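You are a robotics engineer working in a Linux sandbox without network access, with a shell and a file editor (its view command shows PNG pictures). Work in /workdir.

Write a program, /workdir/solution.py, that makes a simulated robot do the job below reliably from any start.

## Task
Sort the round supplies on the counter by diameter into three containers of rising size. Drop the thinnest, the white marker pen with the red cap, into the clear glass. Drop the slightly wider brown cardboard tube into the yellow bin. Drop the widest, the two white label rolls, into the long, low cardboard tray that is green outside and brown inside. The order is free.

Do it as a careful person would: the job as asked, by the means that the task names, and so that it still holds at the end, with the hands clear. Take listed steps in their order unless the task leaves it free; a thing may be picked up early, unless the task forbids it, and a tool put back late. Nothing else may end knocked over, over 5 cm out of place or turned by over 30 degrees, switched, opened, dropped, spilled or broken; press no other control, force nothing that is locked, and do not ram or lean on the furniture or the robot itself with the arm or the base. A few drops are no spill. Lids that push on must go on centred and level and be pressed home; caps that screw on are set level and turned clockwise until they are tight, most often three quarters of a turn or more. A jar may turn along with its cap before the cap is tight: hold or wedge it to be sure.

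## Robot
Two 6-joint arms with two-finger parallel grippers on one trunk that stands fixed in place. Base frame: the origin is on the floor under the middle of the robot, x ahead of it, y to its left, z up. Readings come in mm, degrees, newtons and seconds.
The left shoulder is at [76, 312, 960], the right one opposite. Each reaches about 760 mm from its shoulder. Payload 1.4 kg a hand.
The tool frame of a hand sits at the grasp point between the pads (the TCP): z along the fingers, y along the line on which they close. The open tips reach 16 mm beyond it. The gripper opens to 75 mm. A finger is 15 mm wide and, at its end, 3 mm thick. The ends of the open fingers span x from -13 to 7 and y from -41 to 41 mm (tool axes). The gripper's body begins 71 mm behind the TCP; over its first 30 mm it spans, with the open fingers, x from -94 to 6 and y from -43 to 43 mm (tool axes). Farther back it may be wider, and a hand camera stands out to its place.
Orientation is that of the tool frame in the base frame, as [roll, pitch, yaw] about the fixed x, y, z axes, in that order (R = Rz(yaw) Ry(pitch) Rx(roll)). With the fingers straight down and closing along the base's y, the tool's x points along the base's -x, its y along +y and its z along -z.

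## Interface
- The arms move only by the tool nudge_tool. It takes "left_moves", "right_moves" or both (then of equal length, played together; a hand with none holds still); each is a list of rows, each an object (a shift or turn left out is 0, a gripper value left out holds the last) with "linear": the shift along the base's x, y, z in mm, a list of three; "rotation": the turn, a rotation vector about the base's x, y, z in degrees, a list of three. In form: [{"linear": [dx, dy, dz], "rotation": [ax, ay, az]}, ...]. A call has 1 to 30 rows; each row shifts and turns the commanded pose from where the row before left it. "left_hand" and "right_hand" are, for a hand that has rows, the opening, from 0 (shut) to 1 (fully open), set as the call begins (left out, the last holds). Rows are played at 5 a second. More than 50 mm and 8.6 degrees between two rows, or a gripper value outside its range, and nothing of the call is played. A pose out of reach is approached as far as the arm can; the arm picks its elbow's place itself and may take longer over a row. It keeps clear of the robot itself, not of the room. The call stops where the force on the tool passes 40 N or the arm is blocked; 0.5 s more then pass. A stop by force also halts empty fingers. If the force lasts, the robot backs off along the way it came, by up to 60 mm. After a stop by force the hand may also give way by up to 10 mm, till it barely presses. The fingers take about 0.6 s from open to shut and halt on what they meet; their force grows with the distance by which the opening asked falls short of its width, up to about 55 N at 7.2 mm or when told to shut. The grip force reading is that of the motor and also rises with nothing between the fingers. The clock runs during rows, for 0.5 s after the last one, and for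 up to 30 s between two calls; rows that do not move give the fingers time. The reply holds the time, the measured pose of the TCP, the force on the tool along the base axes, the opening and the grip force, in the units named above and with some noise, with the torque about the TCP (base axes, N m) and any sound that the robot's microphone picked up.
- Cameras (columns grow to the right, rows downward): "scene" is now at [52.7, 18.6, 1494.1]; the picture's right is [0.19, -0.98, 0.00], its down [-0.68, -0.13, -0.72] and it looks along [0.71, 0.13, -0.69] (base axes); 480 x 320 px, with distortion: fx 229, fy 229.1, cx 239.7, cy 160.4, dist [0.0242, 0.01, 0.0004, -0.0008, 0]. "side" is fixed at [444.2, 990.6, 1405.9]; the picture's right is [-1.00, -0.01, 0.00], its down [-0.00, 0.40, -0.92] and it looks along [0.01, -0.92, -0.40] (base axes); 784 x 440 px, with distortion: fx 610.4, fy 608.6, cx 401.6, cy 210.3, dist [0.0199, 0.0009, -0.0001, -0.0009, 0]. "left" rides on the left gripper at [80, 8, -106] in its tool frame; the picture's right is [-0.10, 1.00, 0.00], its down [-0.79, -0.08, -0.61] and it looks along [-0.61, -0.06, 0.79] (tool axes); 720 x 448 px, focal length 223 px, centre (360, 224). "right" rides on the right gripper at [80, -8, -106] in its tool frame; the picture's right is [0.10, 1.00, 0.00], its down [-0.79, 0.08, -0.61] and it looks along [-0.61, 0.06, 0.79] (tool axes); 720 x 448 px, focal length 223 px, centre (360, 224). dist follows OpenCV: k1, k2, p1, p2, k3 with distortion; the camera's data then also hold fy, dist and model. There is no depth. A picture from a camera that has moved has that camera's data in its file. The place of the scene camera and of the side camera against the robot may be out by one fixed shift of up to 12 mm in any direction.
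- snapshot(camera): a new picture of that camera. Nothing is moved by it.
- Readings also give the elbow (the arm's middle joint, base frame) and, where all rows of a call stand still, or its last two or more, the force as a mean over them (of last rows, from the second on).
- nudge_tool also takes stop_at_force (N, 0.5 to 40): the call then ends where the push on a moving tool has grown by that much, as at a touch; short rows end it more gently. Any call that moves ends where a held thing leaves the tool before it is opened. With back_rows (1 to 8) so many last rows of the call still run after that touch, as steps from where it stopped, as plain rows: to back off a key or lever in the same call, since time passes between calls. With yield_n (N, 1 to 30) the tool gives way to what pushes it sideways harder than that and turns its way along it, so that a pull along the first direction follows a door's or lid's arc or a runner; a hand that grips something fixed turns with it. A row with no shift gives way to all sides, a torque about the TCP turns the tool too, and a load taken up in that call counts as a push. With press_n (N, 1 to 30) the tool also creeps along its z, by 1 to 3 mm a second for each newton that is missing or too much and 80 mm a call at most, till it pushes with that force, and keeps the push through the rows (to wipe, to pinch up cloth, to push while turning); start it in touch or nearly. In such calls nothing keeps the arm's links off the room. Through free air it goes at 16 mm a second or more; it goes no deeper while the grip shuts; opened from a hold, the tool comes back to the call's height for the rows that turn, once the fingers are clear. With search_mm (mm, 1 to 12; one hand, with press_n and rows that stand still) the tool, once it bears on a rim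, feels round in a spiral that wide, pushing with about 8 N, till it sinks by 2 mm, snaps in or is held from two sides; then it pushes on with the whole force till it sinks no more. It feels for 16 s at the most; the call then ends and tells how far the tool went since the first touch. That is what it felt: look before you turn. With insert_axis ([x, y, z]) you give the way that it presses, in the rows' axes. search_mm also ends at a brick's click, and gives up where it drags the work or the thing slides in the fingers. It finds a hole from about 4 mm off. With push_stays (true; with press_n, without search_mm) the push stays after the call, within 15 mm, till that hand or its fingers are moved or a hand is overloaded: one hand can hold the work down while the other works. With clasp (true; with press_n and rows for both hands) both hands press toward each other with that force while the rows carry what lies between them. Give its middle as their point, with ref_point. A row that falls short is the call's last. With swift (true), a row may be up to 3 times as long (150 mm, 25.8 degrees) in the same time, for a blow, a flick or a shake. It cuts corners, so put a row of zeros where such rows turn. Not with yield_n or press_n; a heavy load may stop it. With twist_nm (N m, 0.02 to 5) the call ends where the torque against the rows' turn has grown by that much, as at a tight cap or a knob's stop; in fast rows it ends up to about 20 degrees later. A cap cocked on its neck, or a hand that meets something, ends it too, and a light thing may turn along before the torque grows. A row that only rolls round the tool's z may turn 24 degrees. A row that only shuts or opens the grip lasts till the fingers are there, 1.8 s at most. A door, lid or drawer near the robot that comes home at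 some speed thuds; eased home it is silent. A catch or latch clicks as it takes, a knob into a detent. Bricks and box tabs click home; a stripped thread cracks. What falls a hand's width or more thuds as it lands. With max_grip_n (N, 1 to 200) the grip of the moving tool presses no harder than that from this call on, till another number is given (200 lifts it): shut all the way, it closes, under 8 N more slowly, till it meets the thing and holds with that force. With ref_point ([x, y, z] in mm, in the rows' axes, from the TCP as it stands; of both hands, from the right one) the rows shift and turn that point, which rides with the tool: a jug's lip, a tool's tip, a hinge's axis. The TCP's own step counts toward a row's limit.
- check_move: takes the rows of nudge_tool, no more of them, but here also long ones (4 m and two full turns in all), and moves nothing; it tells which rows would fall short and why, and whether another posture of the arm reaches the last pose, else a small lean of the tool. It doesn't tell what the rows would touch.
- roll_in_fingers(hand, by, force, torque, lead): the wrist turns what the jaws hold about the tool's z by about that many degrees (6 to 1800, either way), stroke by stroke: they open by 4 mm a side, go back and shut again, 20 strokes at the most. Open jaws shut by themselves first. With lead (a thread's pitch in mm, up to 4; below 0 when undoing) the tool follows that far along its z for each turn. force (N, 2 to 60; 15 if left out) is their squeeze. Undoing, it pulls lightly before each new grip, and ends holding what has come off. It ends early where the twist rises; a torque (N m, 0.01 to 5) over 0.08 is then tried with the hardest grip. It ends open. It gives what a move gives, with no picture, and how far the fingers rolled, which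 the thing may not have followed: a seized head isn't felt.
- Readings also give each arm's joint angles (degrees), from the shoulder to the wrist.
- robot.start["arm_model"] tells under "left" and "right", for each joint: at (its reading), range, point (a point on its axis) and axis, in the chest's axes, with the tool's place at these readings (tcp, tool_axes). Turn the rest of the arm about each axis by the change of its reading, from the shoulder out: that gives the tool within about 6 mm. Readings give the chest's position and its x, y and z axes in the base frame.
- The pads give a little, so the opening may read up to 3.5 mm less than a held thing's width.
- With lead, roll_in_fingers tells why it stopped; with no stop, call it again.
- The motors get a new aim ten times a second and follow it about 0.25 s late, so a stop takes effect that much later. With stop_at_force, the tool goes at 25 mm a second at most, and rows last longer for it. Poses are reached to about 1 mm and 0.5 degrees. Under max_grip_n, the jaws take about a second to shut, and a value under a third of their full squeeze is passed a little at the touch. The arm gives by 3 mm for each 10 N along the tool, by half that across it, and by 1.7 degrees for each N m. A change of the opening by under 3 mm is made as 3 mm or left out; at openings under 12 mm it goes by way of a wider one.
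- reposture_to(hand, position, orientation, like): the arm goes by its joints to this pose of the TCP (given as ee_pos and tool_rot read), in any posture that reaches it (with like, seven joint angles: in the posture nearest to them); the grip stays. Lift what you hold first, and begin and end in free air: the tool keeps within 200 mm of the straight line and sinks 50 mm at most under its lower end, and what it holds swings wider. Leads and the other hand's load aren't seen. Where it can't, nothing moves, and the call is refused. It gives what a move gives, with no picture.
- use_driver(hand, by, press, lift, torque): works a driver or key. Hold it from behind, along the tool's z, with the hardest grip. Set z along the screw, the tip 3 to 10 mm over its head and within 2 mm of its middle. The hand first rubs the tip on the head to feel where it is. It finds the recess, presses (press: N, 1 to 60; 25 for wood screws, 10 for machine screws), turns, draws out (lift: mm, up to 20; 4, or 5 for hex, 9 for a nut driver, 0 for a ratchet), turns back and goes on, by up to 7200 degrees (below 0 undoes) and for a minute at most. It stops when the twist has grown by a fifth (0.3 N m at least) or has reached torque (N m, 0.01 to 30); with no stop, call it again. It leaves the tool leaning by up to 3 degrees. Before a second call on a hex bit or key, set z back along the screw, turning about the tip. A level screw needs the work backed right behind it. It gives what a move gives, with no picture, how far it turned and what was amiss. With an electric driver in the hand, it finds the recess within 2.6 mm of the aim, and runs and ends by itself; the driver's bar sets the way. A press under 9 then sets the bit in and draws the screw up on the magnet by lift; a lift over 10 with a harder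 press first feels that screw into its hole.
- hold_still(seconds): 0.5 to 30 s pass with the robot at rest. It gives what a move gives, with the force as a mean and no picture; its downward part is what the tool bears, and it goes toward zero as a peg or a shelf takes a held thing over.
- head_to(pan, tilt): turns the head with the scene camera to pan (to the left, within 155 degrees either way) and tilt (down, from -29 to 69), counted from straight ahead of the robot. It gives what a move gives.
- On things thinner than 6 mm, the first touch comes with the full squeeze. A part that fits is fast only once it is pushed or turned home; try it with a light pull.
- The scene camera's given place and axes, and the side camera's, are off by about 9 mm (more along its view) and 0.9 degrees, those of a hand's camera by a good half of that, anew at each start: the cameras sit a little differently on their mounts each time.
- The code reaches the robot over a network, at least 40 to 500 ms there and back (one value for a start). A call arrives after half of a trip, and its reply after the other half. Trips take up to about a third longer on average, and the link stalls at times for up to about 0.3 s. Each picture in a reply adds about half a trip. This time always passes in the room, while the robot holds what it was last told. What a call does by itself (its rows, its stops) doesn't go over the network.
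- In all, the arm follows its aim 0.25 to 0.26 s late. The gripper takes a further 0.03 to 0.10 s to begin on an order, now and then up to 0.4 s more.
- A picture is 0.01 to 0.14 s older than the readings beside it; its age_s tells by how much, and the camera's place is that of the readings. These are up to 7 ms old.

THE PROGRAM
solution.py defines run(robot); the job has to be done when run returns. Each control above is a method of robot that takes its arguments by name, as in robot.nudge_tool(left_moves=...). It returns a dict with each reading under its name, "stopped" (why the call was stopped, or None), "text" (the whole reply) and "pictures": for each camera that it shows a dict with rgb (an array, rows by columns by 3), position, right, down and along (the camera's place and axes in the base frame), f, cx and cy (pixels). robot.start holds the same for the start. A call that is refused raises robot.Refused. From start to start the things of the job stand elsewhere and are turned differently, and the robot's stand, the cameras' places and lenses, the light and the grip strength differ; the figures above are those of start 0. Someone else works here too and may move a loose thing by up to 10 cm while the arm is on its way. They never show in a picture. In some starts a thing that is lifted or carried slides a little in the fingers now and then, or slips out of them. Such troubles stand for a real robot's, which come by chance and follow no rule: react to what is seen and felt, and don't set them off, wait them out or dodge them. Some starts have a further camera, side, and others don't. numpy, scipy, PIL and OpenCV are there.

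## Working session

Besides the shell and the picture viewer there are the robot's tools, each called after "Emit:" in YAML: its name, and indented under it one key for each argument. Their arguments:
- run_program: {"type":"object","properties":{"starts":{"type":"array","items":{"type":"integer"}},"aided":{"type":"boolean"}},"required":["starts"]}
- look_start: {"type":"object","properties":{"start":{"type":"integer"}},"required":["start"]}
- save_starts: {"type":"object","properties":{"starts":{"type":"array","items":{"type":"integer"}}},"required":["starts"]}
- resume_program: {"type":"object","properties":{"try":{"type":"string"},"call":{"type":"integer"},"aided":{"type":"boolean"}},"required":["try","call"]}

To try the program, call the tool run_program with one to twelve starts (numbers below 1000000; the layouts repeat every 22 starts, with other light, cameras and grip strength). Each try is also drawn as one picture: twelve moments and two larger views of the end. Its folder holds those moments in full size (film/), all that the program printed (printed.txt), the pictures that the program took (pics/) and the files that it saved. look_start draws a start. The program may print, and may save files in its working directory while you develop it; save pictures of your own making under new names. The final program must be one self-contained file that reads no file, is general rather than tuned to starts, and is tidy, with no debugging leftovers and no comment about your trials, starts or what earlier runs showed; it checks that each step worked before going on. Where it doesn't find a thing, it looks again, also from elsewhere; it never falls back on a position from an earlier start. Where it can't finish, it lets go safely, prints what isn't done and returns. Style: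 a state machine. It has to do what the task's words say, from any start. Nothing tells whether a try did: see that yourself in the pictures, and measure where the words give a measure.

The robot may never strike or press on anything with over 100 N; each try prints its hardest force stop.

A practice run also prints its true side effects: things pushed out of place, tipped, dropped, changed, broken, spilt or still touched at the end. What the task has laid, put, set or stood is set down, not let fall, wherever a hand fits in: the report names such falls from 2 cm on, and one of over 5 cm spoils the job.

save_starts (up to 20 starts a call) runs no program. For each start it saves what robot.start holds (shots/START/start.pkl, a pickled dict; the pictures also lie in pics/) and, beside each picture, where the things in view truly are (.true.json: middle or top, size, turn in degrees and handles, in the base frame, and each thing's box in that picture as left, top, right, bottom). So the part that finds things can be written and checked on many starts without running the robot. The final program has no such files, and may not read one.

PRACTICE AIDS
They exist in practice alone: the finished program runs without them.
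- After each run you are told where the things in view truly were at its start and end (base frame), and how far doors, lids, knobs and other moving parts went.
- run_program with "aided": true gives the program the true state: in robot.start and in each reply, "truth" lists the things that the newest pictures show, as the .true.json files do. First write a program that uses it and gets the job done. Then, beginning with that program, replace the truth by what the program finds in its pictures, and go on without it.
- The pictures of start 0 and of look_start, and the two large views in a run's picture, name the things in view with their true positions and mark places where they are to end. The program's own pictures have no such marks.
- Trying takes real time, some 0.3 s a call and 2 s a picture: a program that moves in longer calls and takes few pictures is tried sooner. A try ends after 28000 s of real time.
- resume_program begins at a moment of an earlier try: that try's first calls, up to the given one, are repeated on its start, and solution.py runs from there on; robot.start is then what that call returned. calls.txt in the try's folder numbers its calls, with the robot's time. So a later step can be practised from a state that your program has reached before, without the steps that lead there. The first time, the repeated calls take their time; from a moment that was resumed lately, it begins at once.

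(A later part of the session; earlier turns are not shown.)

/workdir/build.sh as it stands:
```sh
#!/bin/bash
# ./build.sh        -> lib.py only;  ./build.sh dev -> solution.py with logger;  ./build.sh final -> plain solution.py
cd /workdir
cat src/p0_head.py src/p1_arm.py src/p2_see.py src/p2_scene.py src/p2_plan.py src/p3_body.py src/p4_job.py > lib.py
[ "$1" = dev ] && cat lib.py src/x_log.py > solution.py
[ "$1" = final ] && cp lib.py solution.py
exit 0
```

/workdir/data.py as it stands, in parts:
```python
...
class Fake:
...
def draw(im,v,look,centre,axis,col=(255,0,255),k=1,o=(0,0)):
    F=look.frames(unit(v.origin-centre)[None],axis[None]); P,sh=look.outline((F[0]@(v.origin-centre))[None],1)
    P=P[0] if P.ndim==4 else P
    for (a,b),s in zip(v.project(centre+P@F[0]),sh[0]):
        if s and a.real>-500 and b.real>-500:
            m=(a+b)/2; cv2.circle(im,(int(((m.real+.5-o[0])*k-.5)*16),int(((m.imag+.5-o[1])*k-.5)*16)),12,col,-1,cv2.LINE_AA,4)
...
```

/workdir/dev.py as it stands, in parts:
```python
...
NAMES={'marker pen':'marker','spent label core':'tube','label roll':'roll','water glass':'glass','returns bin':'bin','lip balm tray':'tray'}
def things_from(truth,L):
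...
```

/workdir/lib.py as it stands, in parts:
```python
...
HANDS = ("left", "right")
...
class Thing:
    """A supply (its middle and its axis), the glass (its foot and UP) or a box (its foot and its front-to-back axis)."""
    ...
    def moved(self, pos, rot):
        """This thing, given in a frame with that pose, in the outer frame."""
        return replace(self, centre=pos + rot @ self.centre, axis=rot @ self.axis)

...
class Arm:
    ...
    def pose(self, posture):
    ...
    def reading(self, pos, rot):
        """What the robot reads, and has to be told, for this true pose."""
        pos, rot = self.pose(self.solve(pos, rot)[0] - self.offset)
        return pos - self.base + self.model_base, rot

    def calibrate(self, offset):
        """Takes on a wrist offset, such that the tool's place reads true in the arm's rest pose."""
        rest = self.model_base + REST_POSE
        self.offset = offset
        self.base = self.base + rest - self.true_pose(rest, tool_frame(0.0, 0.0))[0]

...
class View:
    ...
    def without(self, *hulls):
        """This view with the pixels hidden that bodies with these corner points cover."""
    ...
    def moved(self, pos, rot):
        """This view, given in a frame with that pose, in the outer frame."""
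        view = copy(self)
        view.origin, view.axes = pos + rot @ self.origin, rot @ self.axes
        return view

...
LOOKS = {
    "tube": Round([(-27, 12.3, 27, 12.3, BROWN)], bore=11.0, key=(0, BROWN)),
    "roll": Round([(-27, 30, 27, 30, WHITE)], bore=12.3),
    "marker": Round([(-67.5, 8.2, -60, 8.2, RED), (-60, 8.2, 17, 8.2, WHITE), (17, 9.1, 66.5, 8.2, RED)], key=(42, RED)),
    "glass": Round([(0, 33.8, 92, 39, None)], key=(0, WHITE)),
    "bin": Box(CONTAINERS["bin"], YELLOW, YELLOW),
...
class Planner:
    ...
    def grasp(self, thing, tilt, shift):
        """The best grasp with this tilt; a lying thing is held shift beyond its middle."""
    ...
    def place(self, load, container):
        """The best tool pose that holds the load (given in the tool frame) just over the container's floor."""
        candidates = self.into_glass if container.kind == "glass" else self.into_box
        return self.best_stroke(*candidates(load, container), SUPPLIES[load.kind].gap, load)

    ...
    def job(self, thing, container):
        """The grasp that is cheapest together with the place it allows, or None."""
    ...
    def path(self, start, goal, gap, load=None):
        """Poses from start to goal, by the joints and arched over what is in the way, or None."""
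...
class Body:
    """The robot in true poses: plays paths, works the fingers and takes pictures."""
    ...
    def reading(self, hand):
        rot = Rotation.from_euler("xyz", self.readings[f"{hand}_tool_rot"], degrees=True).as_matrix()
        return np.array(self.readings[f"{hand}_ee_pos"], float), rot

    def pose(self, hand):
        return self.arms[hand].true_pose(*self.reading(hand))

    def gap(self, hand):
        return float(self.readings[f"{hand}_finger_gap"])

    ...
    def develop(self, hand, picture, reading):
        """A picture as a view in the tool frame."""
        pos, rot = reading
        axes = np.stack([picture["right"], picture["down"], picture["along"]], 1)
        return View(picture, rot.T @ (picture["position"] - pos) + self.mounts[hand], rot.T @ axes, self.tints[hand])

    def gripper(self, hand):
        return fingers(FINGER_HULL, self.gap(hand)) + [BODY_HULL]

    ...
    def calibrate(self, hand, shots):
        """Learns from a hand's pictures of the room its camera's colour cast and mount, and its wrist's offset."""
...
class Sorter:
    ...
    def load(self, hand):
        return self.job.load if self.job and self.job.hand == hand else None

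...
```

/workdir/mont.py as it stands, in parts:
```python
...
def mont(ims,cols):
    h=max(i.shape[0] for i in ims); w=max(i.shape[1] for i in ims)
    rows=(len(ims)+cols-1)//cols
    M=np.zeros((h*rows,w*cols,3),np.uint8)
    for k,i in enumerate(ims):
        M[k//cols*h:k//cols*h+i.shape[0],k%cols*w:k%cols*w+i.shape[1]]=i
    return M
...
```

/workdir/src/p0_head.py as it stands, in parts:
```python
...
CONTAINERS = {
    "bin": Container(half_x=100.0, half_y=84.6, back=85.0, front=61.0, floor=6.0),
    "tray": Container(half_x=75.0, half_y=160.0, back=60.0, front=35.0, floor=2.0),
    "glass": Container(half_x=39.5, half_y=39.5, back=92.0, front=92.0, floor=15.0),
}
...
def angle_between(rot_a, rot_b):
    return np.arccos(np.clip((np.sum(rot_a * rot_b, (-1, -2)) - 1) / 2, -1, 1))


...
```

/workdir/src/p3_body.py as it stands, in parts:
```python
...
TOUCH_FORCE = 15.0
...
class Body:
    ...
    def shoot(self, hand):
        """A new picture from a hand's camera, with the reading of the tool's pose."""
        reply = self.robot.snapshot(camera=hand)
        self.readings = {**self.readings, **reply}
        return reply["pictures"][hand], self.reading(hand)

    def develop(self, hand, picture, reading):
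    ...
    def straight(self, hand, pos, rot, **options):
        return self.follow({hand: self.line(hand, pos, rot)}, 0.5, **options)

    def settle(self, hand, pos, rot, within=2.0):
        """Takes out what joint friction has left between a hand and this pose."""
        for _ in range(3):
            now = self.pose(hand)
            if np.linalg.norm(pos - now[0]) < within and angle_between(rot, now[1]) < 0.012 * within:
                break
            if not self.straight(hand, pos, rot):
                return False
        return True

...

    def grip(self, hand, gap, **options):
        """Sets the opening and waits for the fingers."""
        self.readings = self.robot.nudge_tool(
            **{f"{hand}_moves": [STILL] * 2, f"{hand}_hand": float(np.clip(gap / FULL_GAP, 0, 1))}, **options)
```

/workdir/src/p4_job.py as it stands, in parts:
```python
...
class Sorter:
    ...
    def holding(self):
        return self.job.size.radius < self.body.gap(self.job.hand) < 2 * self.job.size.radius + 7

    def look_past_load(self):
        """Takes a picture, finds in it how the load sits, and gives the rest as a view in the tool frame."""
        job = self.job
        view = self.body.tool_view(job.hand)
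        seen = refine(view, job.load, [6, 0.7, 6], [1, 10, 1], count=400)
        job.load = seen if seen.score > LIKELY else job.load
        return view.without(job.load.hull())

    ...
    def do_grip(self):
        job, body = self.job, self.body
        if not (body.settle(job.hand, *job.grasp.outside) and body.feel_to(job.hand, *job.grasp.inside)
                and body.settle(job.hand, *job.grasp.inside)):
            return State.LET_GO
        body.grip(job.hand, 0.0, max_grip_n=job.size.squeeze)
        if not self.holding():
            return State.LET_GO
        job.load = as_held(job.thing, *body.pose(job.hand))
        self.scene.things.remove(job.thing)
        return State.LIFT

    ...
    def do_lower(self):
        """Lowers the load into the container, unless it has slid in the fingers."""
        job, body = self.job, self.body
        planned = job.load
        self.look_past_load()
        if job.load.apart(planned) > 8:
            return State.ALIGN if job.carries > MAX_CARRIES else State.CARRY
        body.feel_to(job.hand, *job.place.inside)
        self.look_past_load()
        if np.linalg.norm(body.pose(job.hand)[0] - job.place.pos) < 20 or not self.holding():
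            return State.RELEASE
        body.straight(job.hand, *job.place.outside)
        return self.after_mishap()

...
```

Emit:
run_program:
  starts: [2]
  aided: true

```text
start 2: the program ran to its end; ended at 220 s after 126 calls; force stops 0; side effects: none; picture: runs/011_start2/film.png
truly, at the start (base frame, mm): marker pen middle [499.0, 400.0, 869.0], turned 165.0 degrees; water glass middle [538.0, 292.0, 906.0], turned -127.0 degrees; spent label core middle [385.0, 153.0, 887.0], turned -154.0 degrees; returns bin middle [590.0, 40.0, 902.0], turned -90.0 degrees; label roll middle [431.0, -102.0, 887.0], turned 81.0 degrees; lip balm tray top [560.0, -230.0, 862.0], turned -90.0 degrees; label roll middle [426.0, 7.0, 887.0], turned -168.0 degrees; lip balm tray middle [560.0, -230.0, 890.0], turned -90.0 degrees; cash box key middle [672.0, -430.0, 946.0], turned to 0.0 degrees (shut 0.0, open 90.0); top supply chest drawer middle [694.0, -320.0, 744.0], slid to 0.0 (shut 0.0, open 615.0); cash box middle [740.0, -430.0, 897.0], turned -90.0 degrees; cash box lid middle [737.0, -430.0, 950.0], turned to -0.0 degrees (shut 0.0, open 105.0); stock card middle [770.0, -230.0, 860.0], turned -90.0 degrees; second supply chest drawer middle [694.0, -320.0, 608.0], slid to 0.0 (shut 0.0, open 615.0); lemon swirl lid middle [700.0, 590.0, 883.0], turned -90.0 degrees; mint lip balm middle [700.0, 705.0, 877.0], turned -85.0 degrees
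truly, at the end (base frame, mm): marker pen middle [533.0, 292.0, 940.0], turned -55.0 degrees; water glass middle [538.0, 292.0, 906.0], turned -127.0 degrees; spent label core middle [567.0, 33.0, 890.0], turned -140.0 degrees; returns bin middle [590.0, 40.0, 902.0], turned -90.0 degrees; label roll middle [565.0, -163.0, 890.0], turned 59.0 degrees; lip balm tray top [560.0, -230.0, 862.0], turned -90.0 degrees; label roll middle [561.0, -297.0, 890.0], turned 159.0 degrees; cash box key middle [672.0, -430.0, 946.0], turned to 0.0 degrees (shut 0.0, open 90.0); price checker switch middle [656.0, 388.0, 899.0], turned to 12.0 degrees (shut -12.0, open 12.0); lip balm tray middle [560.0, -230.0, 890.0], turned -90.0 degrees; void key middle [656.0, 310.0, 898.0], slid to -0.0 (shut 0.0, open 3.0); clear key middle [656.0, 250.0, 898.0], slid to -0.0 (shut 0.0, open 3.0); cash box lid middle [737.0, -430.0, 950.0], turned to -0.0 degrees (shut 0.0, open 105.0); mint swirl lid middle [700.0, 515.0, 883.0], turned -90.0 degrees; mint lip balm tester middle [700.0, 515.0, 866.0], turned -90.0 degrees; lemon swirl lid middle [700.0, 590.0, 883.0], turned -90.0 degrees
truly, parts that move: cash box key turns from 0 (shut) to 90 (open) degrees: 0 at the start, 0 to 0 on the way, 0 at the end; top supply chest drawer slides from 0 (shut) to 615 (open) mm: 0 at the start, 0 to 0 on the way, 0 at the end; cash box lid turns from 0 (shut) to 105 (open) degrees: -0 at the start, -0 to -0 on the way, -0 at the end; second supply chest drawer slides from 0 (shut) to 615 (open) mm: 0 at the start, 0 to 0 on the way, 0 at the end; price checker switch turns from -12 (shut) to 12 (open) degrees: 12 at the start, 12 to 12 on the way, 12 at the end; clear key slides from 0 (shut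) to 3 (open) mm: -0 at the start, -0 to -0 on the way, -0 at the end; void key slides from 0 (shut) to 3 (open) mm: -0 at the start, -0 to -0 on the way, -0 at the end; print key slides from 0 (shut) to 3 (open) mm: -0 at the start, -0 to -0 on the way, -0 at the end
Done: all supplies are in their containers.
```

```bash
cd /workdir; cat runs/011_start2/out.txt | cut -c1-230
```

```text
0 RAISE
3 CALIBRATE
     [(array([ 3.8, -0.1, -2.1]), array([ 1.5, -2.5,  2.1])), (array([-2.8,  0.7,  1. ]), array([-1.4, -1.2,  1.8]))]
9 SURVEY
     roll 0.81 [ 1.3  1.3 -0.2] | roll 0.77 [ 1.3  1.4 -0.5] | tray 0.72 [5.8 0.1] | bin 0.67 [ 0.5 -0.2] | glass 0.60 [-5.3 -0.3] | tube 0.57 [0.  0.2 0.1] | marker 0.44 [-1.9  1.6 -2.8]  cpu 3.0
15 CHOOSE
     tube left [385.  153.2 887.1] cost 0.9 tilt 35 cpu 1.1
15 APPROACH
     move 97mm 28deg left [1.4 2.8 2.2] 0.6 F [3.7, -0.4, 1.3] 
     move 4mm 1deg left [-1.5 -1.1  0.9] 0.3 F [2.9, -0.5, 0.9] 
     move 2mm 0deg left [-1.3 -0.2  0.9] 0.2 F [2.6, -1.7, 0.6] 
28 AIM
     track tube hid 0.00 ('0.83', 'moved 2.1', 'err', '[-0.7 -0.3  2. ]')
28 GRIP
     move 71mm 0deg left [ 0.4 -0.1  5.2] 0.9 F [0.0, -0.6, 0.7] 
     move 5mm 1deg left [ 0.1 -0.5 -1. ] 0.2 F [0.3, -0.4, 1.7] 
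     gap 24.6 tcp [384.5 152.6 897.1]
37 LIFT
     move 73mm 0deg left [-0.8  0.8 -8.3] 1.1 F [-0.2, -0.5, -3.4] 
39 CARRY
     load 0.72 d=9.1 [4.  0.  7.8] ang -136 err [ 0.4 -0.8  1.9] gap 24.6
     move 193mm 13deg left [ 0.6 -0.6 11.5] 1.0 F [-7.1, 5.1, -3.1] 
42 ALIGN
     load 0.74 d=1.1 [ 4.5 -0.   7. ] ang -137 err [-3.1 -1.7  4.7] gap 24.6
     track bin hid 0.22 ('0.69', 'moved 5.7', 'err', '[-1.7 -4.7]')
     move 10mm 1deg left [-0.1  1.9 -3. ] 0.2 F [2.9, -1.4, 2.2] 
     move 4mm 0deg left [ 0.5 -0.5  2.4] 0.3 F [-6.7, 4.4, -3.7] 
46 LOWER
     load 0.69 d=1.9 [4.4 0.1 8.1] ang -136 err [-2.9 -1.8  4. ] gap 24.6
     move 101mm 0deg left [-0.2 -2.5  5. ] 0.7 F [0.0, -0.6, 2.7] 
     load 0.38 d=9.1 [10.5  0.5  1.6] ang -136 err [-7.2  1.7  3.9] gap 24.6
52 RELEASE
     move 99mm 0deg left [  2.1   2.4 -13.2] 1.1 F [-0.6, 0.9, -1.6] 
56 VERIFY
     move 0mm 0deg left [ 0. -0.  0.] 0.0 F [-0.1, 1.4, -1.6] 
     roll 0.81 [ 1.3  1.3 -0.2] | roll 0.77 [ 1.3  1.4 -0.5] | tray 0.72 [5.8 0.1] | bin 0.67 [-1.7 -4.7] | glass 0.60 [-5.3 -0.3] | marker 0.44 [-1.9  1.6 -2.8] | tube* 0.77 [-0.4 -3.5 -5.7]  cpu 0.3
58 SURVEY
     roll 0.82 [ 1.5  0.7 -0.2] | tube* 0.79 [ 0.7 -0.6 -0.6] | roll 0.79 [ 1.2  1.8 -0.3] | bin 0.67 [0.1 0. ] | tray 0.67 [ 5.5 -0.5] | glass 0.59 [-5.5  0.1] | marker 0.44 [-1.7  1.7 -2.9]  cpu 3.2
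66 CHOOSE
     roll right [ 432.5 -101.3  886.8] cost 0.4 tilt 35 cpu 1.3
66 APPROACH
     move 145mm 33deg left [ 1.6 -0.8  5.7] 1.2 F [-0.2, -0.5, 1.4] 
     move 6mm 1deg left [-0.2  1.1  1.2] 0.5 F [0.7, 0.1, 2.3] 
76 AIM
     track roll hid 0.00 ('0.81', 'moved 2.0', 'err', '[ 1.   2.6 -0.4]')
76 GRIP
     move 71mm 0deg left [-0.7  0.3  0.5] 0.6 F [0.7, 0.1, 1.9] 
     gap 58.5 tcp [431.4 -98.5 892.2]
83 LIFT
     move 72mm 1deg left [ -7.8  -2.3 -19.6] 2.9 F [0.4, -0.3, -3.2] 
86 CARRY
     load 0.72 d=7.4 [ 2.5 -0.1  3.8] ang -138 err [2.2 2.2 1.7] gap 58.5
     move 228mm 24deg left [ 0.2  1.8 11.8] 1.4 F [-1.0, 0.8, 1.4] 
89 ALIGN
     load 0.83 d=7.7 [3.4 0.1 4.5] ang -145 err [ 2.4 -0.7 -0.2] gap 58.5
     track tray hid 0.19 ('0.63', 'moved 2.7', 'err', '[ 5.9 -2. ]')
     move 141mm 9deg left [ 0.9 -2.  -3.7] 0.6 F [-5.6, -2.3, -2.6] 
     move 4mm 1deg left [0.5 0.5 0.4] 0.3 F [-2.6, -1.3, -2.3] 
94 LOWER
     load 0.82 d=1.3 [2.9 0.  5.2] ang -145 err [2.3 1.7 0. ] gap 58.5
     move 74mm 0deg left [0.4 1.2 6. ] 0.3 F [-0.2, -0.2, 0.4] 
     load 0.83 d=0.5 [ 2.9 -0.   4.8] ang -145 err [ 1.9  2.2 -0. ] gap 58.5
98 RELEASE
     move 68mm 1deg left [  0.6   0.4 -10.8] 0.5 F [0.0, -1.1, -2.3] 
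102 VERIFY
     move 0mm 0deg left [0. 0. 0.] 0.0 F [-0.2, -1.1, -2.8] 
     tube* 0.79 [ 0.7 -0.6 -0.6] | roll 0.79 [ 1.2  1.8 -0.3] | bin 0.67 [0.1 0. ] | tray 0.67 [ 5.9 -2. ] | glass 0.59 [-5.5  0.1] | marker 0.44 [-1.7  1.7 -2.9] | roll* 0.80 [1.5 1.4 0. ]  cpu 0.8
104 SURVEY
     roll* 0.85 [ 3.8 -0.7 -1.7] | tube* 0.78 [ 2.2 -1.7 -1.6] | roll 0.78 [ 1.7  0.5 -0.6] | tray 0.68 [ 3.1 -0.1] | bin 0.68 [ 1.5 -1.9] | glass 0.59 [-5.2 -1.8] | marker 0.46 [-1.6  1.8 -2.9]  cpu 2.8
111 CHOOSE
     roll right [427.7   7.5 886.4] cost 0.4 tilt 40 cpu 0.6
111 APPROACH
     move 248mm 46deg left [-0.7 -0.7  7.8] 1.0 F [1.3, 0.1, 1.9] 
     move 8mm 1deg left [-0.4  0.2 -2.3] 0.3 F [-2.2, -2.3, -0.4] 
     move 2mm 0deg left [-1.   0.  -2.6] 0.3 F [-2.3, -1.4, -1.4] 
     move 3mm 0deg left [-0.4  0.9 -0.2] 0.2 F [-2.0, -3.4, -1.8] 
124 AIM
     track roll hid 0.00 ('0.61', 'moved 3.1', 'err', '[-0.1  2.2  1.2]')
124 GRIP
     move 70mm 0deg left [2.1 0.2 5. ] 0.3 F [0.5, 0.1, 1.3] 
     move 5mm 0deg left [ 0.1 -0.4 -0.1] 0.2 F [1.0, -0.6, 0.7] 
     gap 58.1 tcp [425.5   8.6 891.9]
132 LIFT
     move 72mm 0deg left [ -4.4  -3.7 -20.7] 2.8 F [0.3, -0.4, -1.8] 
134 CARRY
     load 0.60 d=6.5 [-2.3 -0.3  7.6] ang -141 err [ 0.5  2.6 51. ] gap 58.1
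     move 335mm 33deg left [-1.2  5.2 17.6] 1.9 F [0.2, -0.5, 0.8] 
138 ALIGN
     load 0.67 d=1.5 [-2.  -1.2  7.4] ang -141 err [ 7.2 -0.8 -1. ] gap 58.1
     track tray hid 0.31 ('0.47', 'moved 3.1', 'err', '[5.6 1. ]')
     move 19mm 2deg left [-1.6  0.1 -5.4] 0.6 F [-1.8, 0.1, -0.7] 
     move 6mm 1deg left [ 1.3  0.6 -0.9] 0.2 F [-4.0, 0.3, -3.2] 
142 LOWER
     load 0.71 d=4.1 [-1.4 -1.   5.5] ang -139 err [ 5.  -1.5  0.6] gap 58.1
     move 73mm 0deg left [1.7 0.3 5.2] 0.6 F [-0.6, -0.4, -0.2] 
     load 0.61 d=4.6 [-2.6 -1.4  7.7] ang -141 err [ 7.8 -0.9 -1.2] gap 58.1
147 RELEASE
     move 68mm 1deg left [ -0.6  -0.8 -10. ] 0.7 F [-0.5, 0.8, -2.1] 
150 VERIFY
     move 0mm 0deg left [-0.  0.  0.] 0.0 F [-0.5, 0.8, -2.5] 
     roll* 0.85 [ 5.8  0.4 -2.3] | tube* 0.78 [ 2.2 -1.7 -1.6] | tray 0.68 [5.6 1. ] | bin 0.68 [ 1.5 -1.9] | glass 0.59 [-5.2 -1.8] | marker 0.46 [-1.6  1.8 -2.9] | roll* 0.75 [ 1.4 -1.2  0.1]  cpu 1.0
152 SURVEY
     roll* 0.85 [ 2.8  0.7 -1.8] | roll* 0.80 [ 3.3 -0.3 -2.5] | tube* 0.77 [ 1.9 -1.4 -2. ] | bin 0.66 [ 1.5 -1. ] | tray 0.66 [3.4 0.7] | glass 0.58 [-3.7 -1.7] | marker 0.46 [-2.  -0.3 -2.2]  cpu 3.3
160 CHOOSE
     marker left [497.  399.7 866.8] cost 3.1 tilt 35 cpu 0.7
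160 APPROACH
     move 220mm 22deg left [ 0.3 -0.4  7.5] 0.7 F [-0.1, -0.7, 1.0] 
     move 7mm 1deg left [ 0.1 -0.3  1.1] 0.1 F [0.4, -0.4, 1.8] 
171 AIM
     track marker hid 0.00 ('0.60', 'moved 4.4', 'err', '[ 0.6  0.2 -3.7]')
171 GRIP
     move 2mm 1deg left [-0.2 -0.6  0.7] 0.7 F [-0.8, 0.3, 1.7] 
     move 71mm 1deg left [ 0.8  1.2 -1.2] 0.3 F [0.3, 0.8, 1.6] 
     gap 19.1 tcp [459.4 412.4 876.9]
179 LIFT
     move 72mm 0deg left [ -3.   -0.1 -12.6] 1.7 F [-0.1, 0.6, -2.1] 
182 CARRY
     load 0.46 d=10.0 [-34.6  -1.5  39.2] ang 124 err [ 8.9 -4.6 -3.9] gap 19.1
     move 175mm 77deg left [2.2 2.  9. ] 2.2 F [-4.5, -2.8, -2.0] 
186 ALIGN
     load 0.52 d=1.5 [-34.2  -0.9  38.1] ang 124 err [ 8.3 -4.7 -4.2] gap 19.1
     track glass hid 0.00 ('0.68', 'moved 2.0', 'err', '[-4.1 -2.4]')
     move 34mm 76deg left [ 1.9 -0.3 -7.2] 1.0 F [2.8, 1.4, 0.9] 
     move 7mm 1deg left [-0.7 -0.7 -2.5] 0.8 F [-0.1, 0.2, -2.1] 
192 LOWER
     load 0.48 d=2.5 [-33.2  -1.4  36.8] ang 125 err [ 0.9 -3.6 -2.5] gap 19.1
     move 95mm 1deg left [-1.  0. 13.] 1.7 F [0.0, 0.2, 1.2] 
     load 0.46 d=0.6 [-33.3  -1.1  37.2] ang 125 err [  2.3  -2.5 -84.2] gap 19.1
197 RELEASE
     move 85mm 2deg left [-0.4 -0.6 -5.8] 0.2 F [-3.5, -2.0, -0.6] 
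201 VERIFY
     move 0mm 0deg left [-0.  0.  0.] 0.0 F [-2.5, -2.4, -1.7] 
     roll* 0.85 [ 2.8  0.7 -1.8] | roll* 0.80 [ 3.3 -0.3 -2.5] | tube* 0.77 [ 1.9 -1.4 -2. ] | bin 0.66 [ 1.5 -1. ] | tray 0.66 [3.4 0.7] | glass 0.58 [-4.1 -2.4] | marker* 0.83 [ 13.7 -12.6   1.3]  cpu 0.3
203 SURVEY
     roll* 0.85 [ 2.2  1.1 -1.7] | roll* 0.80 [ 2.7 -0.1 -2.3] | tube* 0.79 [-0.4 -1.7 -0.6] | tray 0.67 [2.9 2.1] | bin 0.66 [-0.4 -0.9] | glass 0.60 [-6.8 -2.1] | marker* 0.83 [ 10.9 -12.3   4.7]  cpu 3.0
214 CHOOSE
214 FINISH
```

```bash
cd /workdir; cat >> data.py <<'E'
def load2(run,states=None,ns=None,cams=HANDS):
    """snapshots of a dev-logged run as calibrated views"""
    D=pickle.load(open(run+'/log.pkl','rb')); log=D['log']; B=Body(Fake(log[0])); out=[]
    for h in HANDS:
        B.mounts[h],B.tints[h],off=D['calib'][h]; B.arms[h].calibrate(off)
    for e in log:
        if e['call']!='snapshot': continue
        h=e['kw']['camera']
        if (states and e['state'] not in states) or (ns and e['n'] not in ns) or h not in cams: continue
        B.readings=e; f='%s/pics/%03d_%s'%(run,e['n'],h); p=dict(e['pics'][h]); p['rgb']=cv2.imread(f+'.png')[...,::-1].copy()
        v=B.develop(h,p,B.reading(h)).without(*B.gripper(h)); tool=B.pose(h)
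        out.append(dict(n=e['n'],cam=h,state=e['state'],file=f,tview=v,view=v.moved(*tool),tool=tool,gap=B.gap(h),truth=e.get('truth'),arm=B.arms[h],time=e['time'],
            known=[Thing(*t) for t in e.get('things',[])],load=e.get('load') and Thing(*e['load']),things=things_from(e.get('truth') or [],L)))
    return out
def show(ls,name,cols=3,scale=0.7,extra=None):
    from mont import mont
    ims=[]
    for l in ls:
        v=l['view']; im=v.rgb[...,::-1].copy()
        for t in l['known']: draw(im,v,LOOKS[t.kind],t.centre,t.axis)
        if l['load']: t=l['load'].moved(*l['tool']); draw(im,v,LOOKS[t.kind],t.centre,t.axis,(255,255,0))
        for t in l.get('extra',[]): draw(im,v,LOOKS[t.kind],t.centre,t.axis,(0,200,0))
        im=cv2.resize(im[::-1,::-1],None,fx=scale,fy=scale,interpolation=cv2.INTER_AREA); cv2.putText(im,'%d %s'%(l['n'],l['state']),(5,18),0,0.55,(0,0,255),2); ims.append(im)
    cv2.imwrite(name,mont(ims,cols))
E
cat > t_s.py <<'E'
from data import *
import sys
run=sys.argv[1]; a,b=int(sys.argv[2]),int(sys.argv[3])
ls=load2(run,ns=range(a,b+1),cams=sys.argv[4:5] or HANDS); print([(l['n'],l['state']) for l in ls]); show(ls[:9],'v/a.png')
E
python3 t_s.py runs/011_start2 100 126 left; python3 - <<'E'
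import pickle
D=pickle.load(open('/workdir/runs/011_start2/log.pkl','rb'))
for e in D['log'][-14:]:
    for t in e.get('truth') or []:
        if t['name']=='marker pen': print(e['n'],e['call'],{k:t[k] for k in t if k not in('name',)})
E
```

```text
113 snapshot {'centre': [530.0, 293.0, 969.0], 'size': [135.0, 20.0, 18.0], 'yaw': 176.0, 'tilt': 91, 'foot_top_z': [901.0, 1037.0]}
114 nudge_tool {'centre': [533.0, 292.0, 940.0], 'size': [135.0, 20.0, 18.0], 'yaw': -34.0, 'tilt': 90, 'foot_top_z': [872.0, 1007.0]}
115 nudge_tool {'centre': [533.0, 292.0, 940.0], 'size': [135.0, 20.0, 18.0], 'yaw': -55.0, 'tilt': 90, 'foot_top_z': [872.0, 1007.0]}
116 snapshot {'centre': [533.0, 292.0, 940.0], 'size': [135.0, 20.0, 18.0], 'yaw': -55.0, 'tilt': 90, 'foot_top_z': [872.0, 1007.0]}
117 nudge_tool {'centre': [533.0, 292.0, 940.0], 'size': [135.0, 20.0, 18.0], 'yaw': -55.0, 'tilt': 90, 'foot_top_z': [872.0, 1007.0]}
118 snapshot {'centre': [533.0, 292.0, 940.0], 'size': [135.0, 20.0, 18.0], 'yaw': -55.0, 'tilt': 90, 'foot_top_z': [872.0, 1007.0]}
119 nudge_tool {'centre': [533.0, 292.0, 940.0], 'size': [135.0, 20.0, 18.0], 'yaw': -55.0, 'tilt': 90, 'foot_top_z': [872.0, 1007.0]}
120 nudge_tool {'centre': [533.0, 292.0, 940.0], 'size': [135.0, 20.0, 18.0], 'yaw': -55.0, 'tilt': 90, 'foot_top_z': [872.0, 1007.0]}
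121 snapshot {'centre': [533.0, 292.0, 940.0], 'size': [135.0, 20.0, 18.0], 'yaw': -55.0, 'tilt': 90, 'foot_top_z': [872.0, 1007.0]}
122 snapshot {'centre': [533.0, 292.0, 940.0], 'size': [135.0, 20.0, 18.0], 'yaw': -55.0, 'tilt': 90, 'foot_top_z': [872.0, 1007.0]}
123 nudge_tool {'centre': [533.0, 292.0, 940.0], 'size': [135.0, 20.0, 18.0], 'yaw': -55.0, 'tilt': 90, 'foot_top_z': [872.0, 1007.0]}
124 snapshot {'centre': [533.0, 292.0, 940.0], 'size': [135.0, 20.0, 18.0], 'yaw': -55.0, 'tilt': 90, 'foot_top_z': [872.0, 1007.0]}
125 snapshot {'centre': [533.0, 292.0, 940.0], 'size': [135.0, 20.0, 18.0], 'yaw': -55.0, 'tilt': 90, 'foot_top_z': [872.0, 1007.0]}
126 nudge_tool {'centre': [533.0, 292.0, 940.0], 'size': [135.0, 20.0, 18.0], 'yaw': -55.0, 'tilt': 90, 'foot_top_z': [872.0, 1007.0]}[ WARN:0@0.213] global loadsave.cpp:275 findDecoder imread_('runs/011_start2/pics/101_left.png'): can't open/read file: check file path/integrity
Traceback (most recent call last):
  File "/workdir/t_s.py", line 4, in <module>
    ls=load2(run,ns=range(a,b+1),cams=sys.argv[4:5] or HANDS); print([(l['n'],l['state']) for l in ls]); show(ls[:9],'v/a.png')
  File "/workdir/data.py", line 43, in load2
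    B.readings=e; f='%s/pics/%03d_%s'%(run,e['n'],h); p=dict(e['pics'][h]); p['rgb']=cv2.imread(f+'.png')[...,::-1].copy()
                                                                                     ~~~~~~~~~~~~~~~~~~~~^^^^^^^^^^
TypeError: 'NoneType' object is not subscriptable
```

View /workdir/v/a.png

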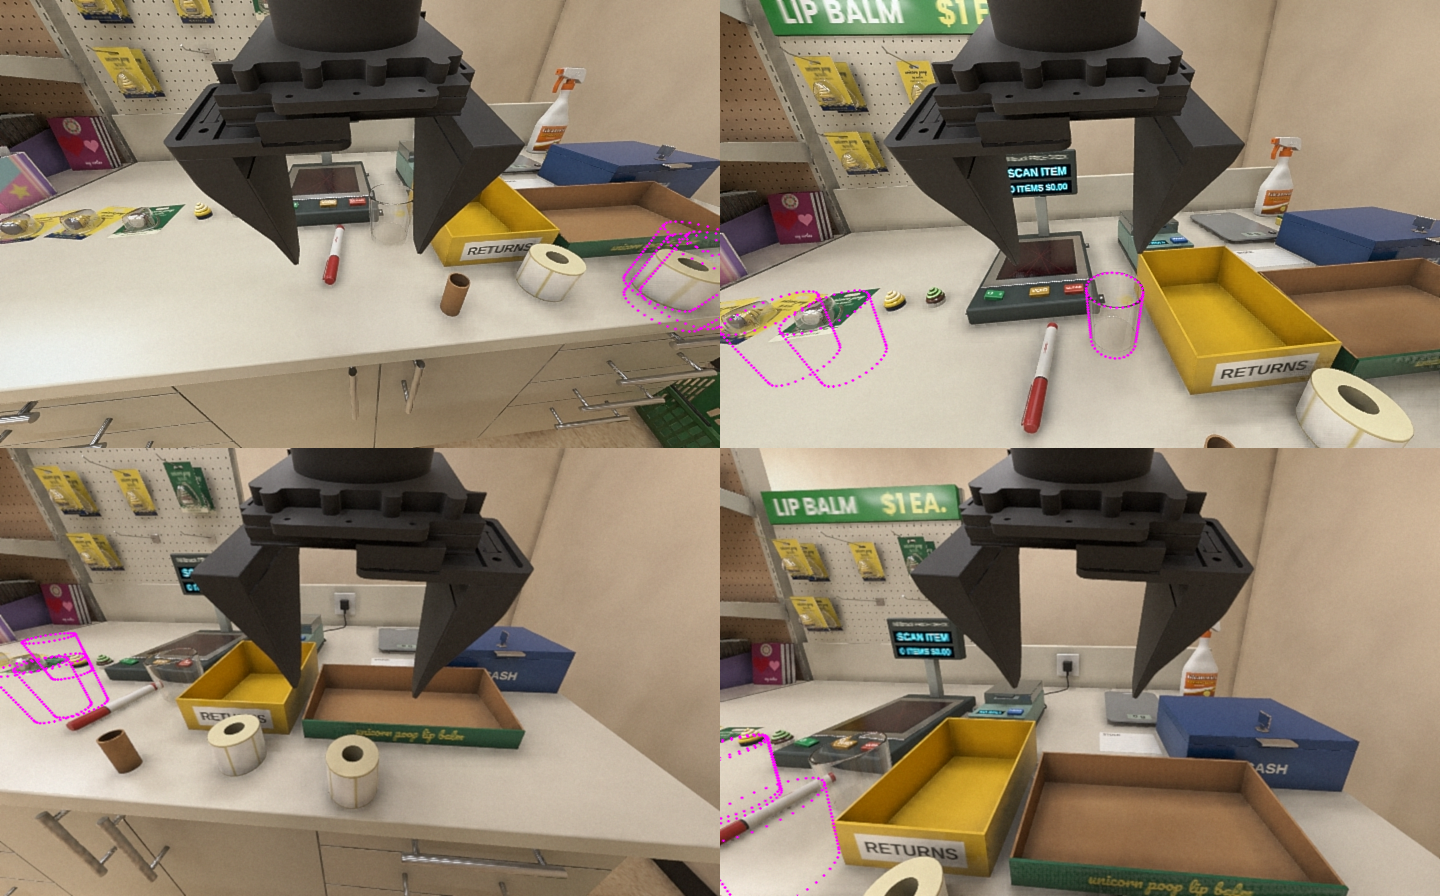

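```bash
cd /workdir; ls runs/011_start2/pics/*.png | xargs -n1 basename | tr '\n' ' '; sed -i "s|(run,e\['n'\],h); p=dict|(run,e['n']+1,h); p=dict|" data.py; python3 t_s.py runs/011_start2 98 126 left
```

```text
000_left.png 000_right.png 000_scene.png 000_side.png 004_left.png 005_right.png 007_left.png 008_right.png 011_left.png 012_right.png 014_left.png 015_right.png 022_left.png 029_left.png 031_left.png 035_left.png 038_left.png 041_left.png 044_left.png 047_left.png 048_right.png 051_left.png 052_right.png 057_right.png 063_right.png 065_right.png 069_right.png 072_right.png 075_right.png 078_right.png 080_left.png 081_right.png 084_left.png 085_right.png 092_right.png 098_right.png 101_right.png 104_right.png 107_right.png 110_right.png 112_right.png 115_left.png 116_right.png 118_left.png 119_right.png 124_left.png 130_left.png 132_left.png 136_left.png 138_left.png 142_left.png 144_left.png 147_left.png 148_right.png 151_left.png 152_right.png [ WARN:0@0.171] global loadsave.cpp:275 findDecoder imread_('runs/011_start2/pics/102_left.png'): can't open/read file: check file path/integrity
Traceback (most recent call last):
  File "/workdir/t_s.py", line 4, in <module>
    ls=load2(run,ns=range(a,b+1),cams=sys.argv[4:5] or HANDS); print([(l['n'],l['state']) for l in ls]); show(ls[:9],'v/a.png')
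  File "/workdir/data.py", line 43, in load2
    B.readings=e; f='%s/pics/%03d_%s'%(run,e['n']+1,h); p=dict(e['pics'][h]); p['rgb']=cv2.imread(f+'.png')[...,::-1].copy()
                                                                                       ~~~~~~~~~~~~~~~~~~~~^^^^^^^^^^
TypeError: 'NoneType' object is not subscriptable
```

View /workdir/v/a.png

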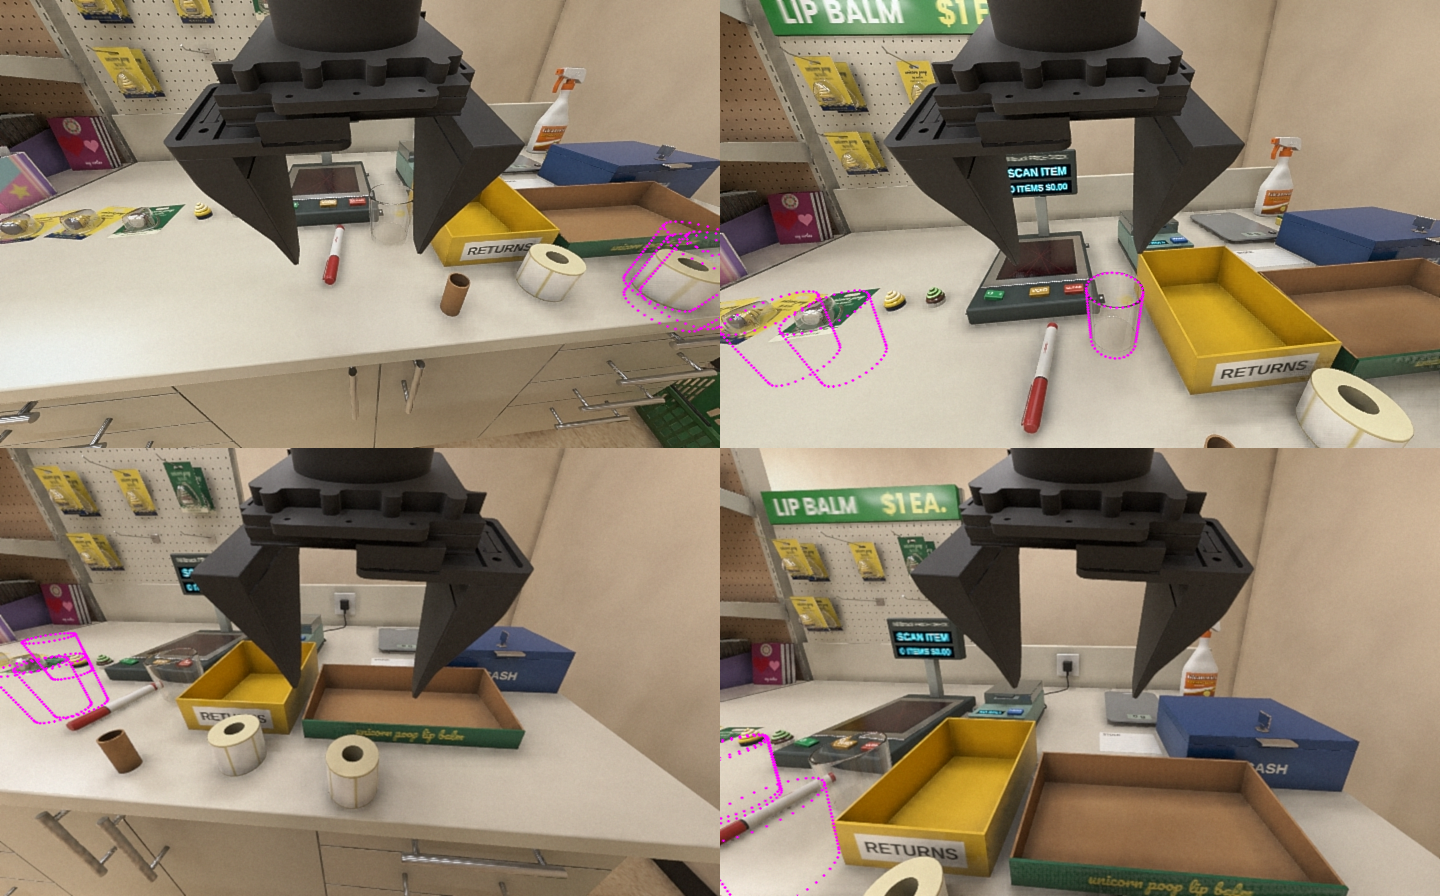

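```bash
cd /workdir; rm v/a.png; python3 - <<'E'
s=open('data.py').read()
s=s.replace("""    for e in log:
        if e['call']!='snapshot': continue
""","""    fs=sorted((f[:-4] for f in glob.glob(run+'/pics/*.png') if not os.path.basename(f).startswith('000_')),key=lambda f:int(os.path.basename(f).split('_')[0]))
    for e,f in zip([e for e in log if e['call']=='snapshot'],fs):
""").replace("f='%s/pics/%03d_%s'%(run,e['n']+1,h); ","assert f.endswith(h); ")
open('data.py','w').write(s)
E
python3 t_s.py runs/011_start2 98 126 left
```

```text
Traceback (most recent call last):
  File "/workdir/t_s.py", line 4, in <module>
    ls=load2(run,ns=range(a,b+1),cams=sys.argv[4:5] or HANDS); print([(l['n'],l['state']) for l in ls]); show(ls[:9],'v/a.png')
  File "/workdir/data.py", line 44, in load2
    v=B.develop(h,p,B.reading(h)).without(*B.gripper(h)); tool=B.pose(h)
                    ~~~~~~~~~^^^
  File "/workdir/lib.py", line 972, in reading
    rot = Rotation.from_euler("xyz", self.readings[f"{hand}_tool_rot"], degrees=True).as_matrix()
                                     ~~~~~~~~~~~~~^^^^^^^^^^^^^^^^^^^^
KeyError: 'left_tool_rot'
```

View /workdir/v/a.png

```text
The path /workdir/v/a.png does not exist. Please provide a valid path.
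```

```bash
cd /workdir; python3 - <<'E'
from data import *
np.set_printoptions(suppress=True,precision=2,linewidth=200)
log=pickle.load(open('runs/011_start2/log.pkl','rb'))['log']
print(list(log[3].keys()),log[3]['text'][:300]); print(list(log[2].keys()))
B=Body(Fake(log[0])); R=[]
for e in log:
    B.readings={**B.readings,**e}
    for h,p in e['pics'].items():
        if h in HANDS:
            pos,rot=B.reading(h); ax=rot.T@np.stack([p['right'],p['down'],p['along']],1)
            R.append((h=='left',*(rot.T@(p['position']-pos)),*np.degrees(Rotation.from_matrix(ax).as_rotvec())))
R=np.array(R)
for k in (0,1): r=R[R[:,0]==k,1:]; print(r[0],np.median(r,0),np.abs(r-np.median(r,0)).max(0))
E
```

```text
['stopped', 'text', 'taken', 'truth', 'pics', 'call', 'kw', 'state', 'n', 'things', 'load'] taken
['stopped', 'text', 'time', 'left_ee_pos', 'left_tool_rot', 'left_wrist_force', 'left_mean force', 'left_torque', 'left_finger_gap', 'left_grip_force', 'left_joint angles', 'left_elbow', 'right_ee_pos', 'right_tool_rot', 'right_wrist_force', 'right_mean force', 'right_torque', 'right_finger_gap', 'right_grip_force', 'right_joint angles', 'right_elbow', "left joints allow a turn about the tool's z of", "right joints allow a turn about the tool's z of", 'chest position', 'chest axes', 'head pan, tilt', 'truth', 'pics', 'call', 'kw', 'state', 'n']
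[  79.26   -7.95 -104.18  -30.51  -27.7    81.1 ] [  79.43   -7.93 -104.46  -30.55  -27.7    81.12] [0.34 0.41 0.28 0.06 0.08 0.05]
[  80.48    7.37 -107.2   -28.46  -31.36   91.77] [  80.43    7.46 -107.03  -28.43  -31.35   91.77] [0.46 0.31 0.25 0.06 0.08 0.04]
```

```bash
cd /workdir; python3 - <<'E'
def sub(path,a,b,cnt=1):
    s=open(path).read(); assert s.count(a)>=1,(path,a); open(path,'w').write(s.replace(a,b,cnt))
sub('src/p3_body.py','''        reply = self.robot.snapshot(camera=hand)
        self.readings = {**self.readings, **reply}
        return reply["pictures"][hand], self.reading(hand)
''','''        return self.robot.snapshot(camera=hand)["pictures"][hand], self.reading(hand)
''')
sub('data.py',"""    for e,f in zip([e for e in log if e['call']=='snapshot'],fs):
""","""    for i in range(1,len(log)): log[i]={**{k:v for k,v in log[i-1].items() if k.startswith(('left_','right_','time'))},**log[i]}
    for e,f in zip([e for e in log if e['call']=='snapshot'],fs):
""")
E
./build.sh dev; python3 t_s.py runs/011_start2 98 126 left
```

```text
[(101, 'AIM'), (106, 'CARRY'), (108, 'ALIGN'), (111, 'LOWER'), (113, 'LOWER'), (116, 'VERIFY'), (118, 'VERIFY'), (121, 'SURVEY'), (124, 'SURVEY')]
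```

View /workdir/v/a.png

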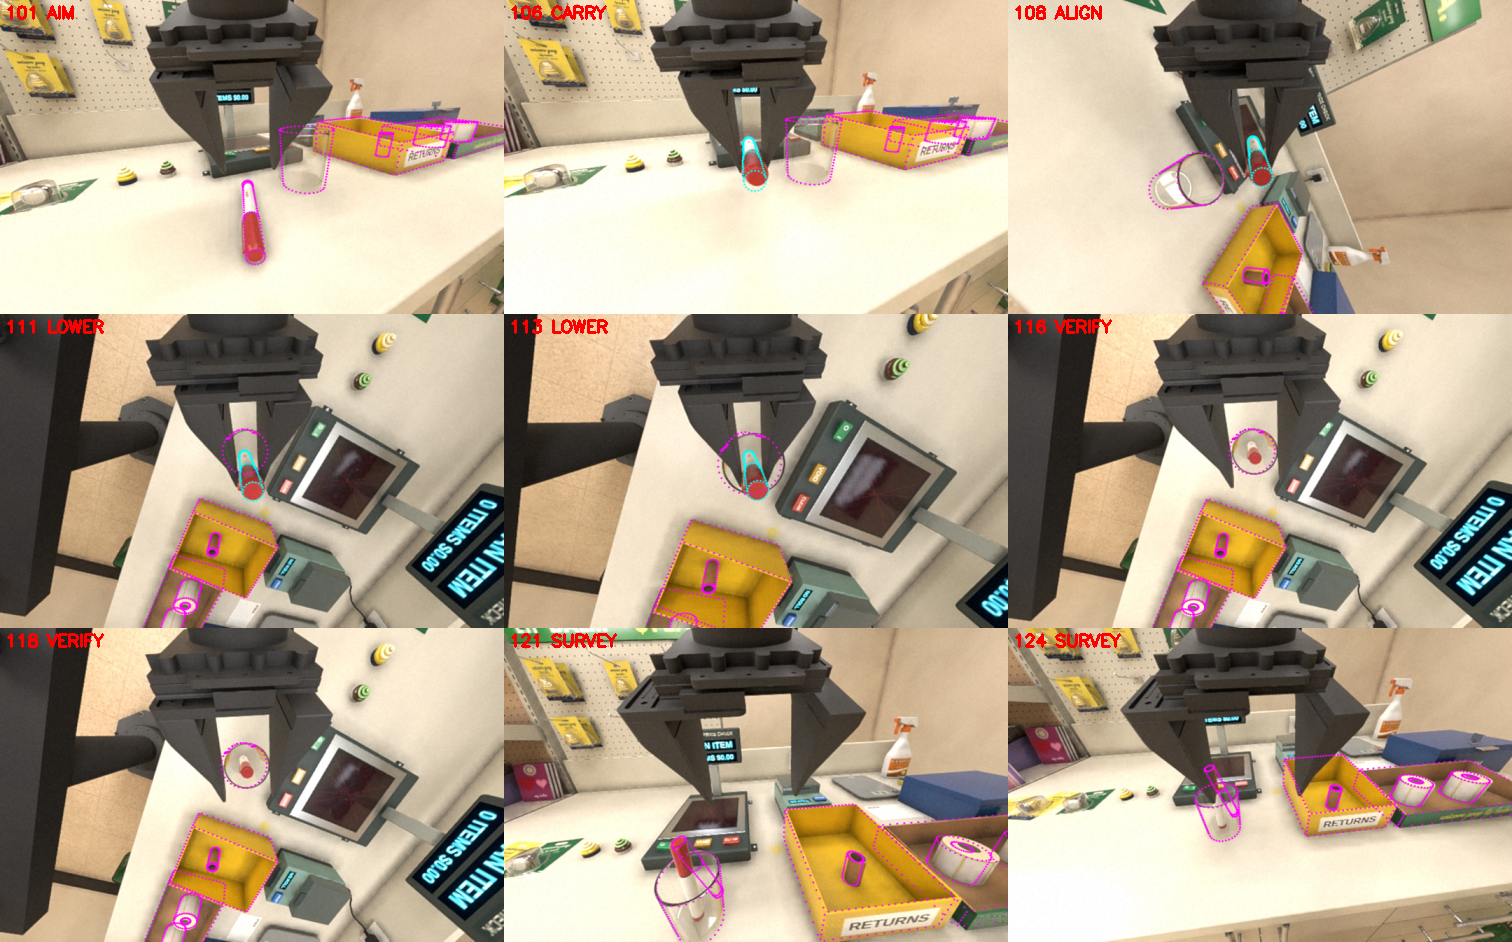

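```bash
cd /workdir; python3 - <<'E'
def sub(path,a,b,cnt=1):
    s=open(path).read(); assert s.count(a)>=1,(path,a); open(path,'w').write(s.replace(a,b,cnt))
sub('src/p0_head.py','floor=15.0','floor=12.0')
sub('src/p0_head.py','front=61.0, floor=6.0','front=61.0, floor=3.0')
sub('src/p0_head.py','front=35.0, floor=2.0','front=35.0, floor=3.0')
s=open('src/p3_body.py').read(); i=s.index('    def settle('); j=s.index('    def grip(')
s=s[:i]+'''    def settle(self, hand, pos, rot, within=2.0, tries=3, **options):
        """Takes out what joint friction has left between a hand and this pose; true if nothing stopped it."""
        for _ in range(tries):
            now = self.pose(hand)
            if np.linalg.norm(pos - now[0]) < within and angle_between(rot, now[1]) < 0.012 * within:
                break
            if not self.straight(hand, pos, rot, **options):
                return False
        return True

    def feel_to(self, hand, pos, rot, within=2.0):
        """Goes slowly to a pose, or till it touches something; gives the distance that is left."""
        self.settle(hand, pos, rot, within, 2, stop_at_force=TOUCH_FORCE)
        return np.linalg.norm(self.pose(hand)[0] - pos)

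'''+s[j:]
open('src/p3_body.py','w').write(s)
p='src/p4_job.py'
sub(p,'''        if not (body.settle(job.hand, *job.grasp.outside) and body.feel_to(job.hand, *job.grasp.inside)
                and body.settle(job.hand, *job.grasp.inside)):
''','''        if not body.settle(job.hand, *job.grasp.outside) or body.feel_to(job.hand, *job.grasp.inside) > 7:
''')
sub(p,'''        body.feel_to(job.hand, *job.place.inside)
        self.look_past_load()
        if np.linalg.norm(body.pose(job.hand)[0] - job.place.pos) < 20 or not self.holding():
''','''        short = body.feel_to(job.hand, *job.place.inside, 6.0)
        self.look_past_load()
        if short < 20 or not self.holding():
''')
E
cat > rep.py <<'E'
"""short report of dev-logged runs"""
import sys,glob,pickle,re,numpy as np
from dev import NAMES
def events(log):
    last={}; ev=[]
    for e in log:
        T=[t for t in e.get('truth') or [] if t['name'] in NAMES and 'centre' in t]
        if e['call']!='snapshot': continue
        for t in T:
            k=NAMES[t['name']]; c=np.array(t['centre'])
            if k in('glass','bin','tray'):
                if k in last and np.linalg.norm(c-last[k])>4: ev.append('%s moved %s by call %d %s'%(k,(c-last[k])[:2].astype(int),e['n'],e['state']))
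                last[k]=c
    return ev
for run in sorted(sum((glob.glob('runs/'+a+'*') for a in sys.argv[1:]),[])):
    txt=open(run+'/out.txt').read(); st=re.findall(r'^(\d+) ([A-Z_]+)$',txt,re.M)
    seq=' '.join(s for _,s in st)
    seq=seq.replace('RAISE CALIBRATE ','').replace('SURVEY CHOOSE APPROACH AIM GRIP LIFT CARRY ALIGN LOWER RELEASE VERIFY','ok')
    print(run[5:],st[-1][0]+'s',seq,'|',open(run+'/printed.txt').read().strip().replace('\n',' / ')[:400])
    try: print('    ',*events(pickle.load(open(run+'/log.pkl','rb'))['log']),sep=' ',end='')
    except Exception as x: print(x)
    tr={}
    for k,s in re.findall(r"track (\w+) hid \S+ \('([\d.]+)'",txt): tr.setdefault(k,[]).append(float(s))
    sv={}
    for k,s in re.findall(r"(\w+\*?) (\d\.\d\d) [\[?]",txt): sv.setdefault(k,[]).append(float(s))
    print(' track',' '.join('%s %.2f'%(k,min(v)) for k,v in tr.items()),'| min',' '.join('%s %.2f'%(k,min(v)) for k,v in sv.items() if min(v)<0.55),'| missing',re.findall(r'MISSING (\[.*?\])',txt))
E
./build.sh dev; python3 rep.py 011
```

```text
011_start2 214s ok ok ok ok SURVEY CHOOSE FINISH | Done: all supplies are in their containers.
     track tube 0.83 bin 0.69 roll 0.61 tray 0.47 marker 0.60 glass 0.68 | min marker 0.44 | missing []
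```

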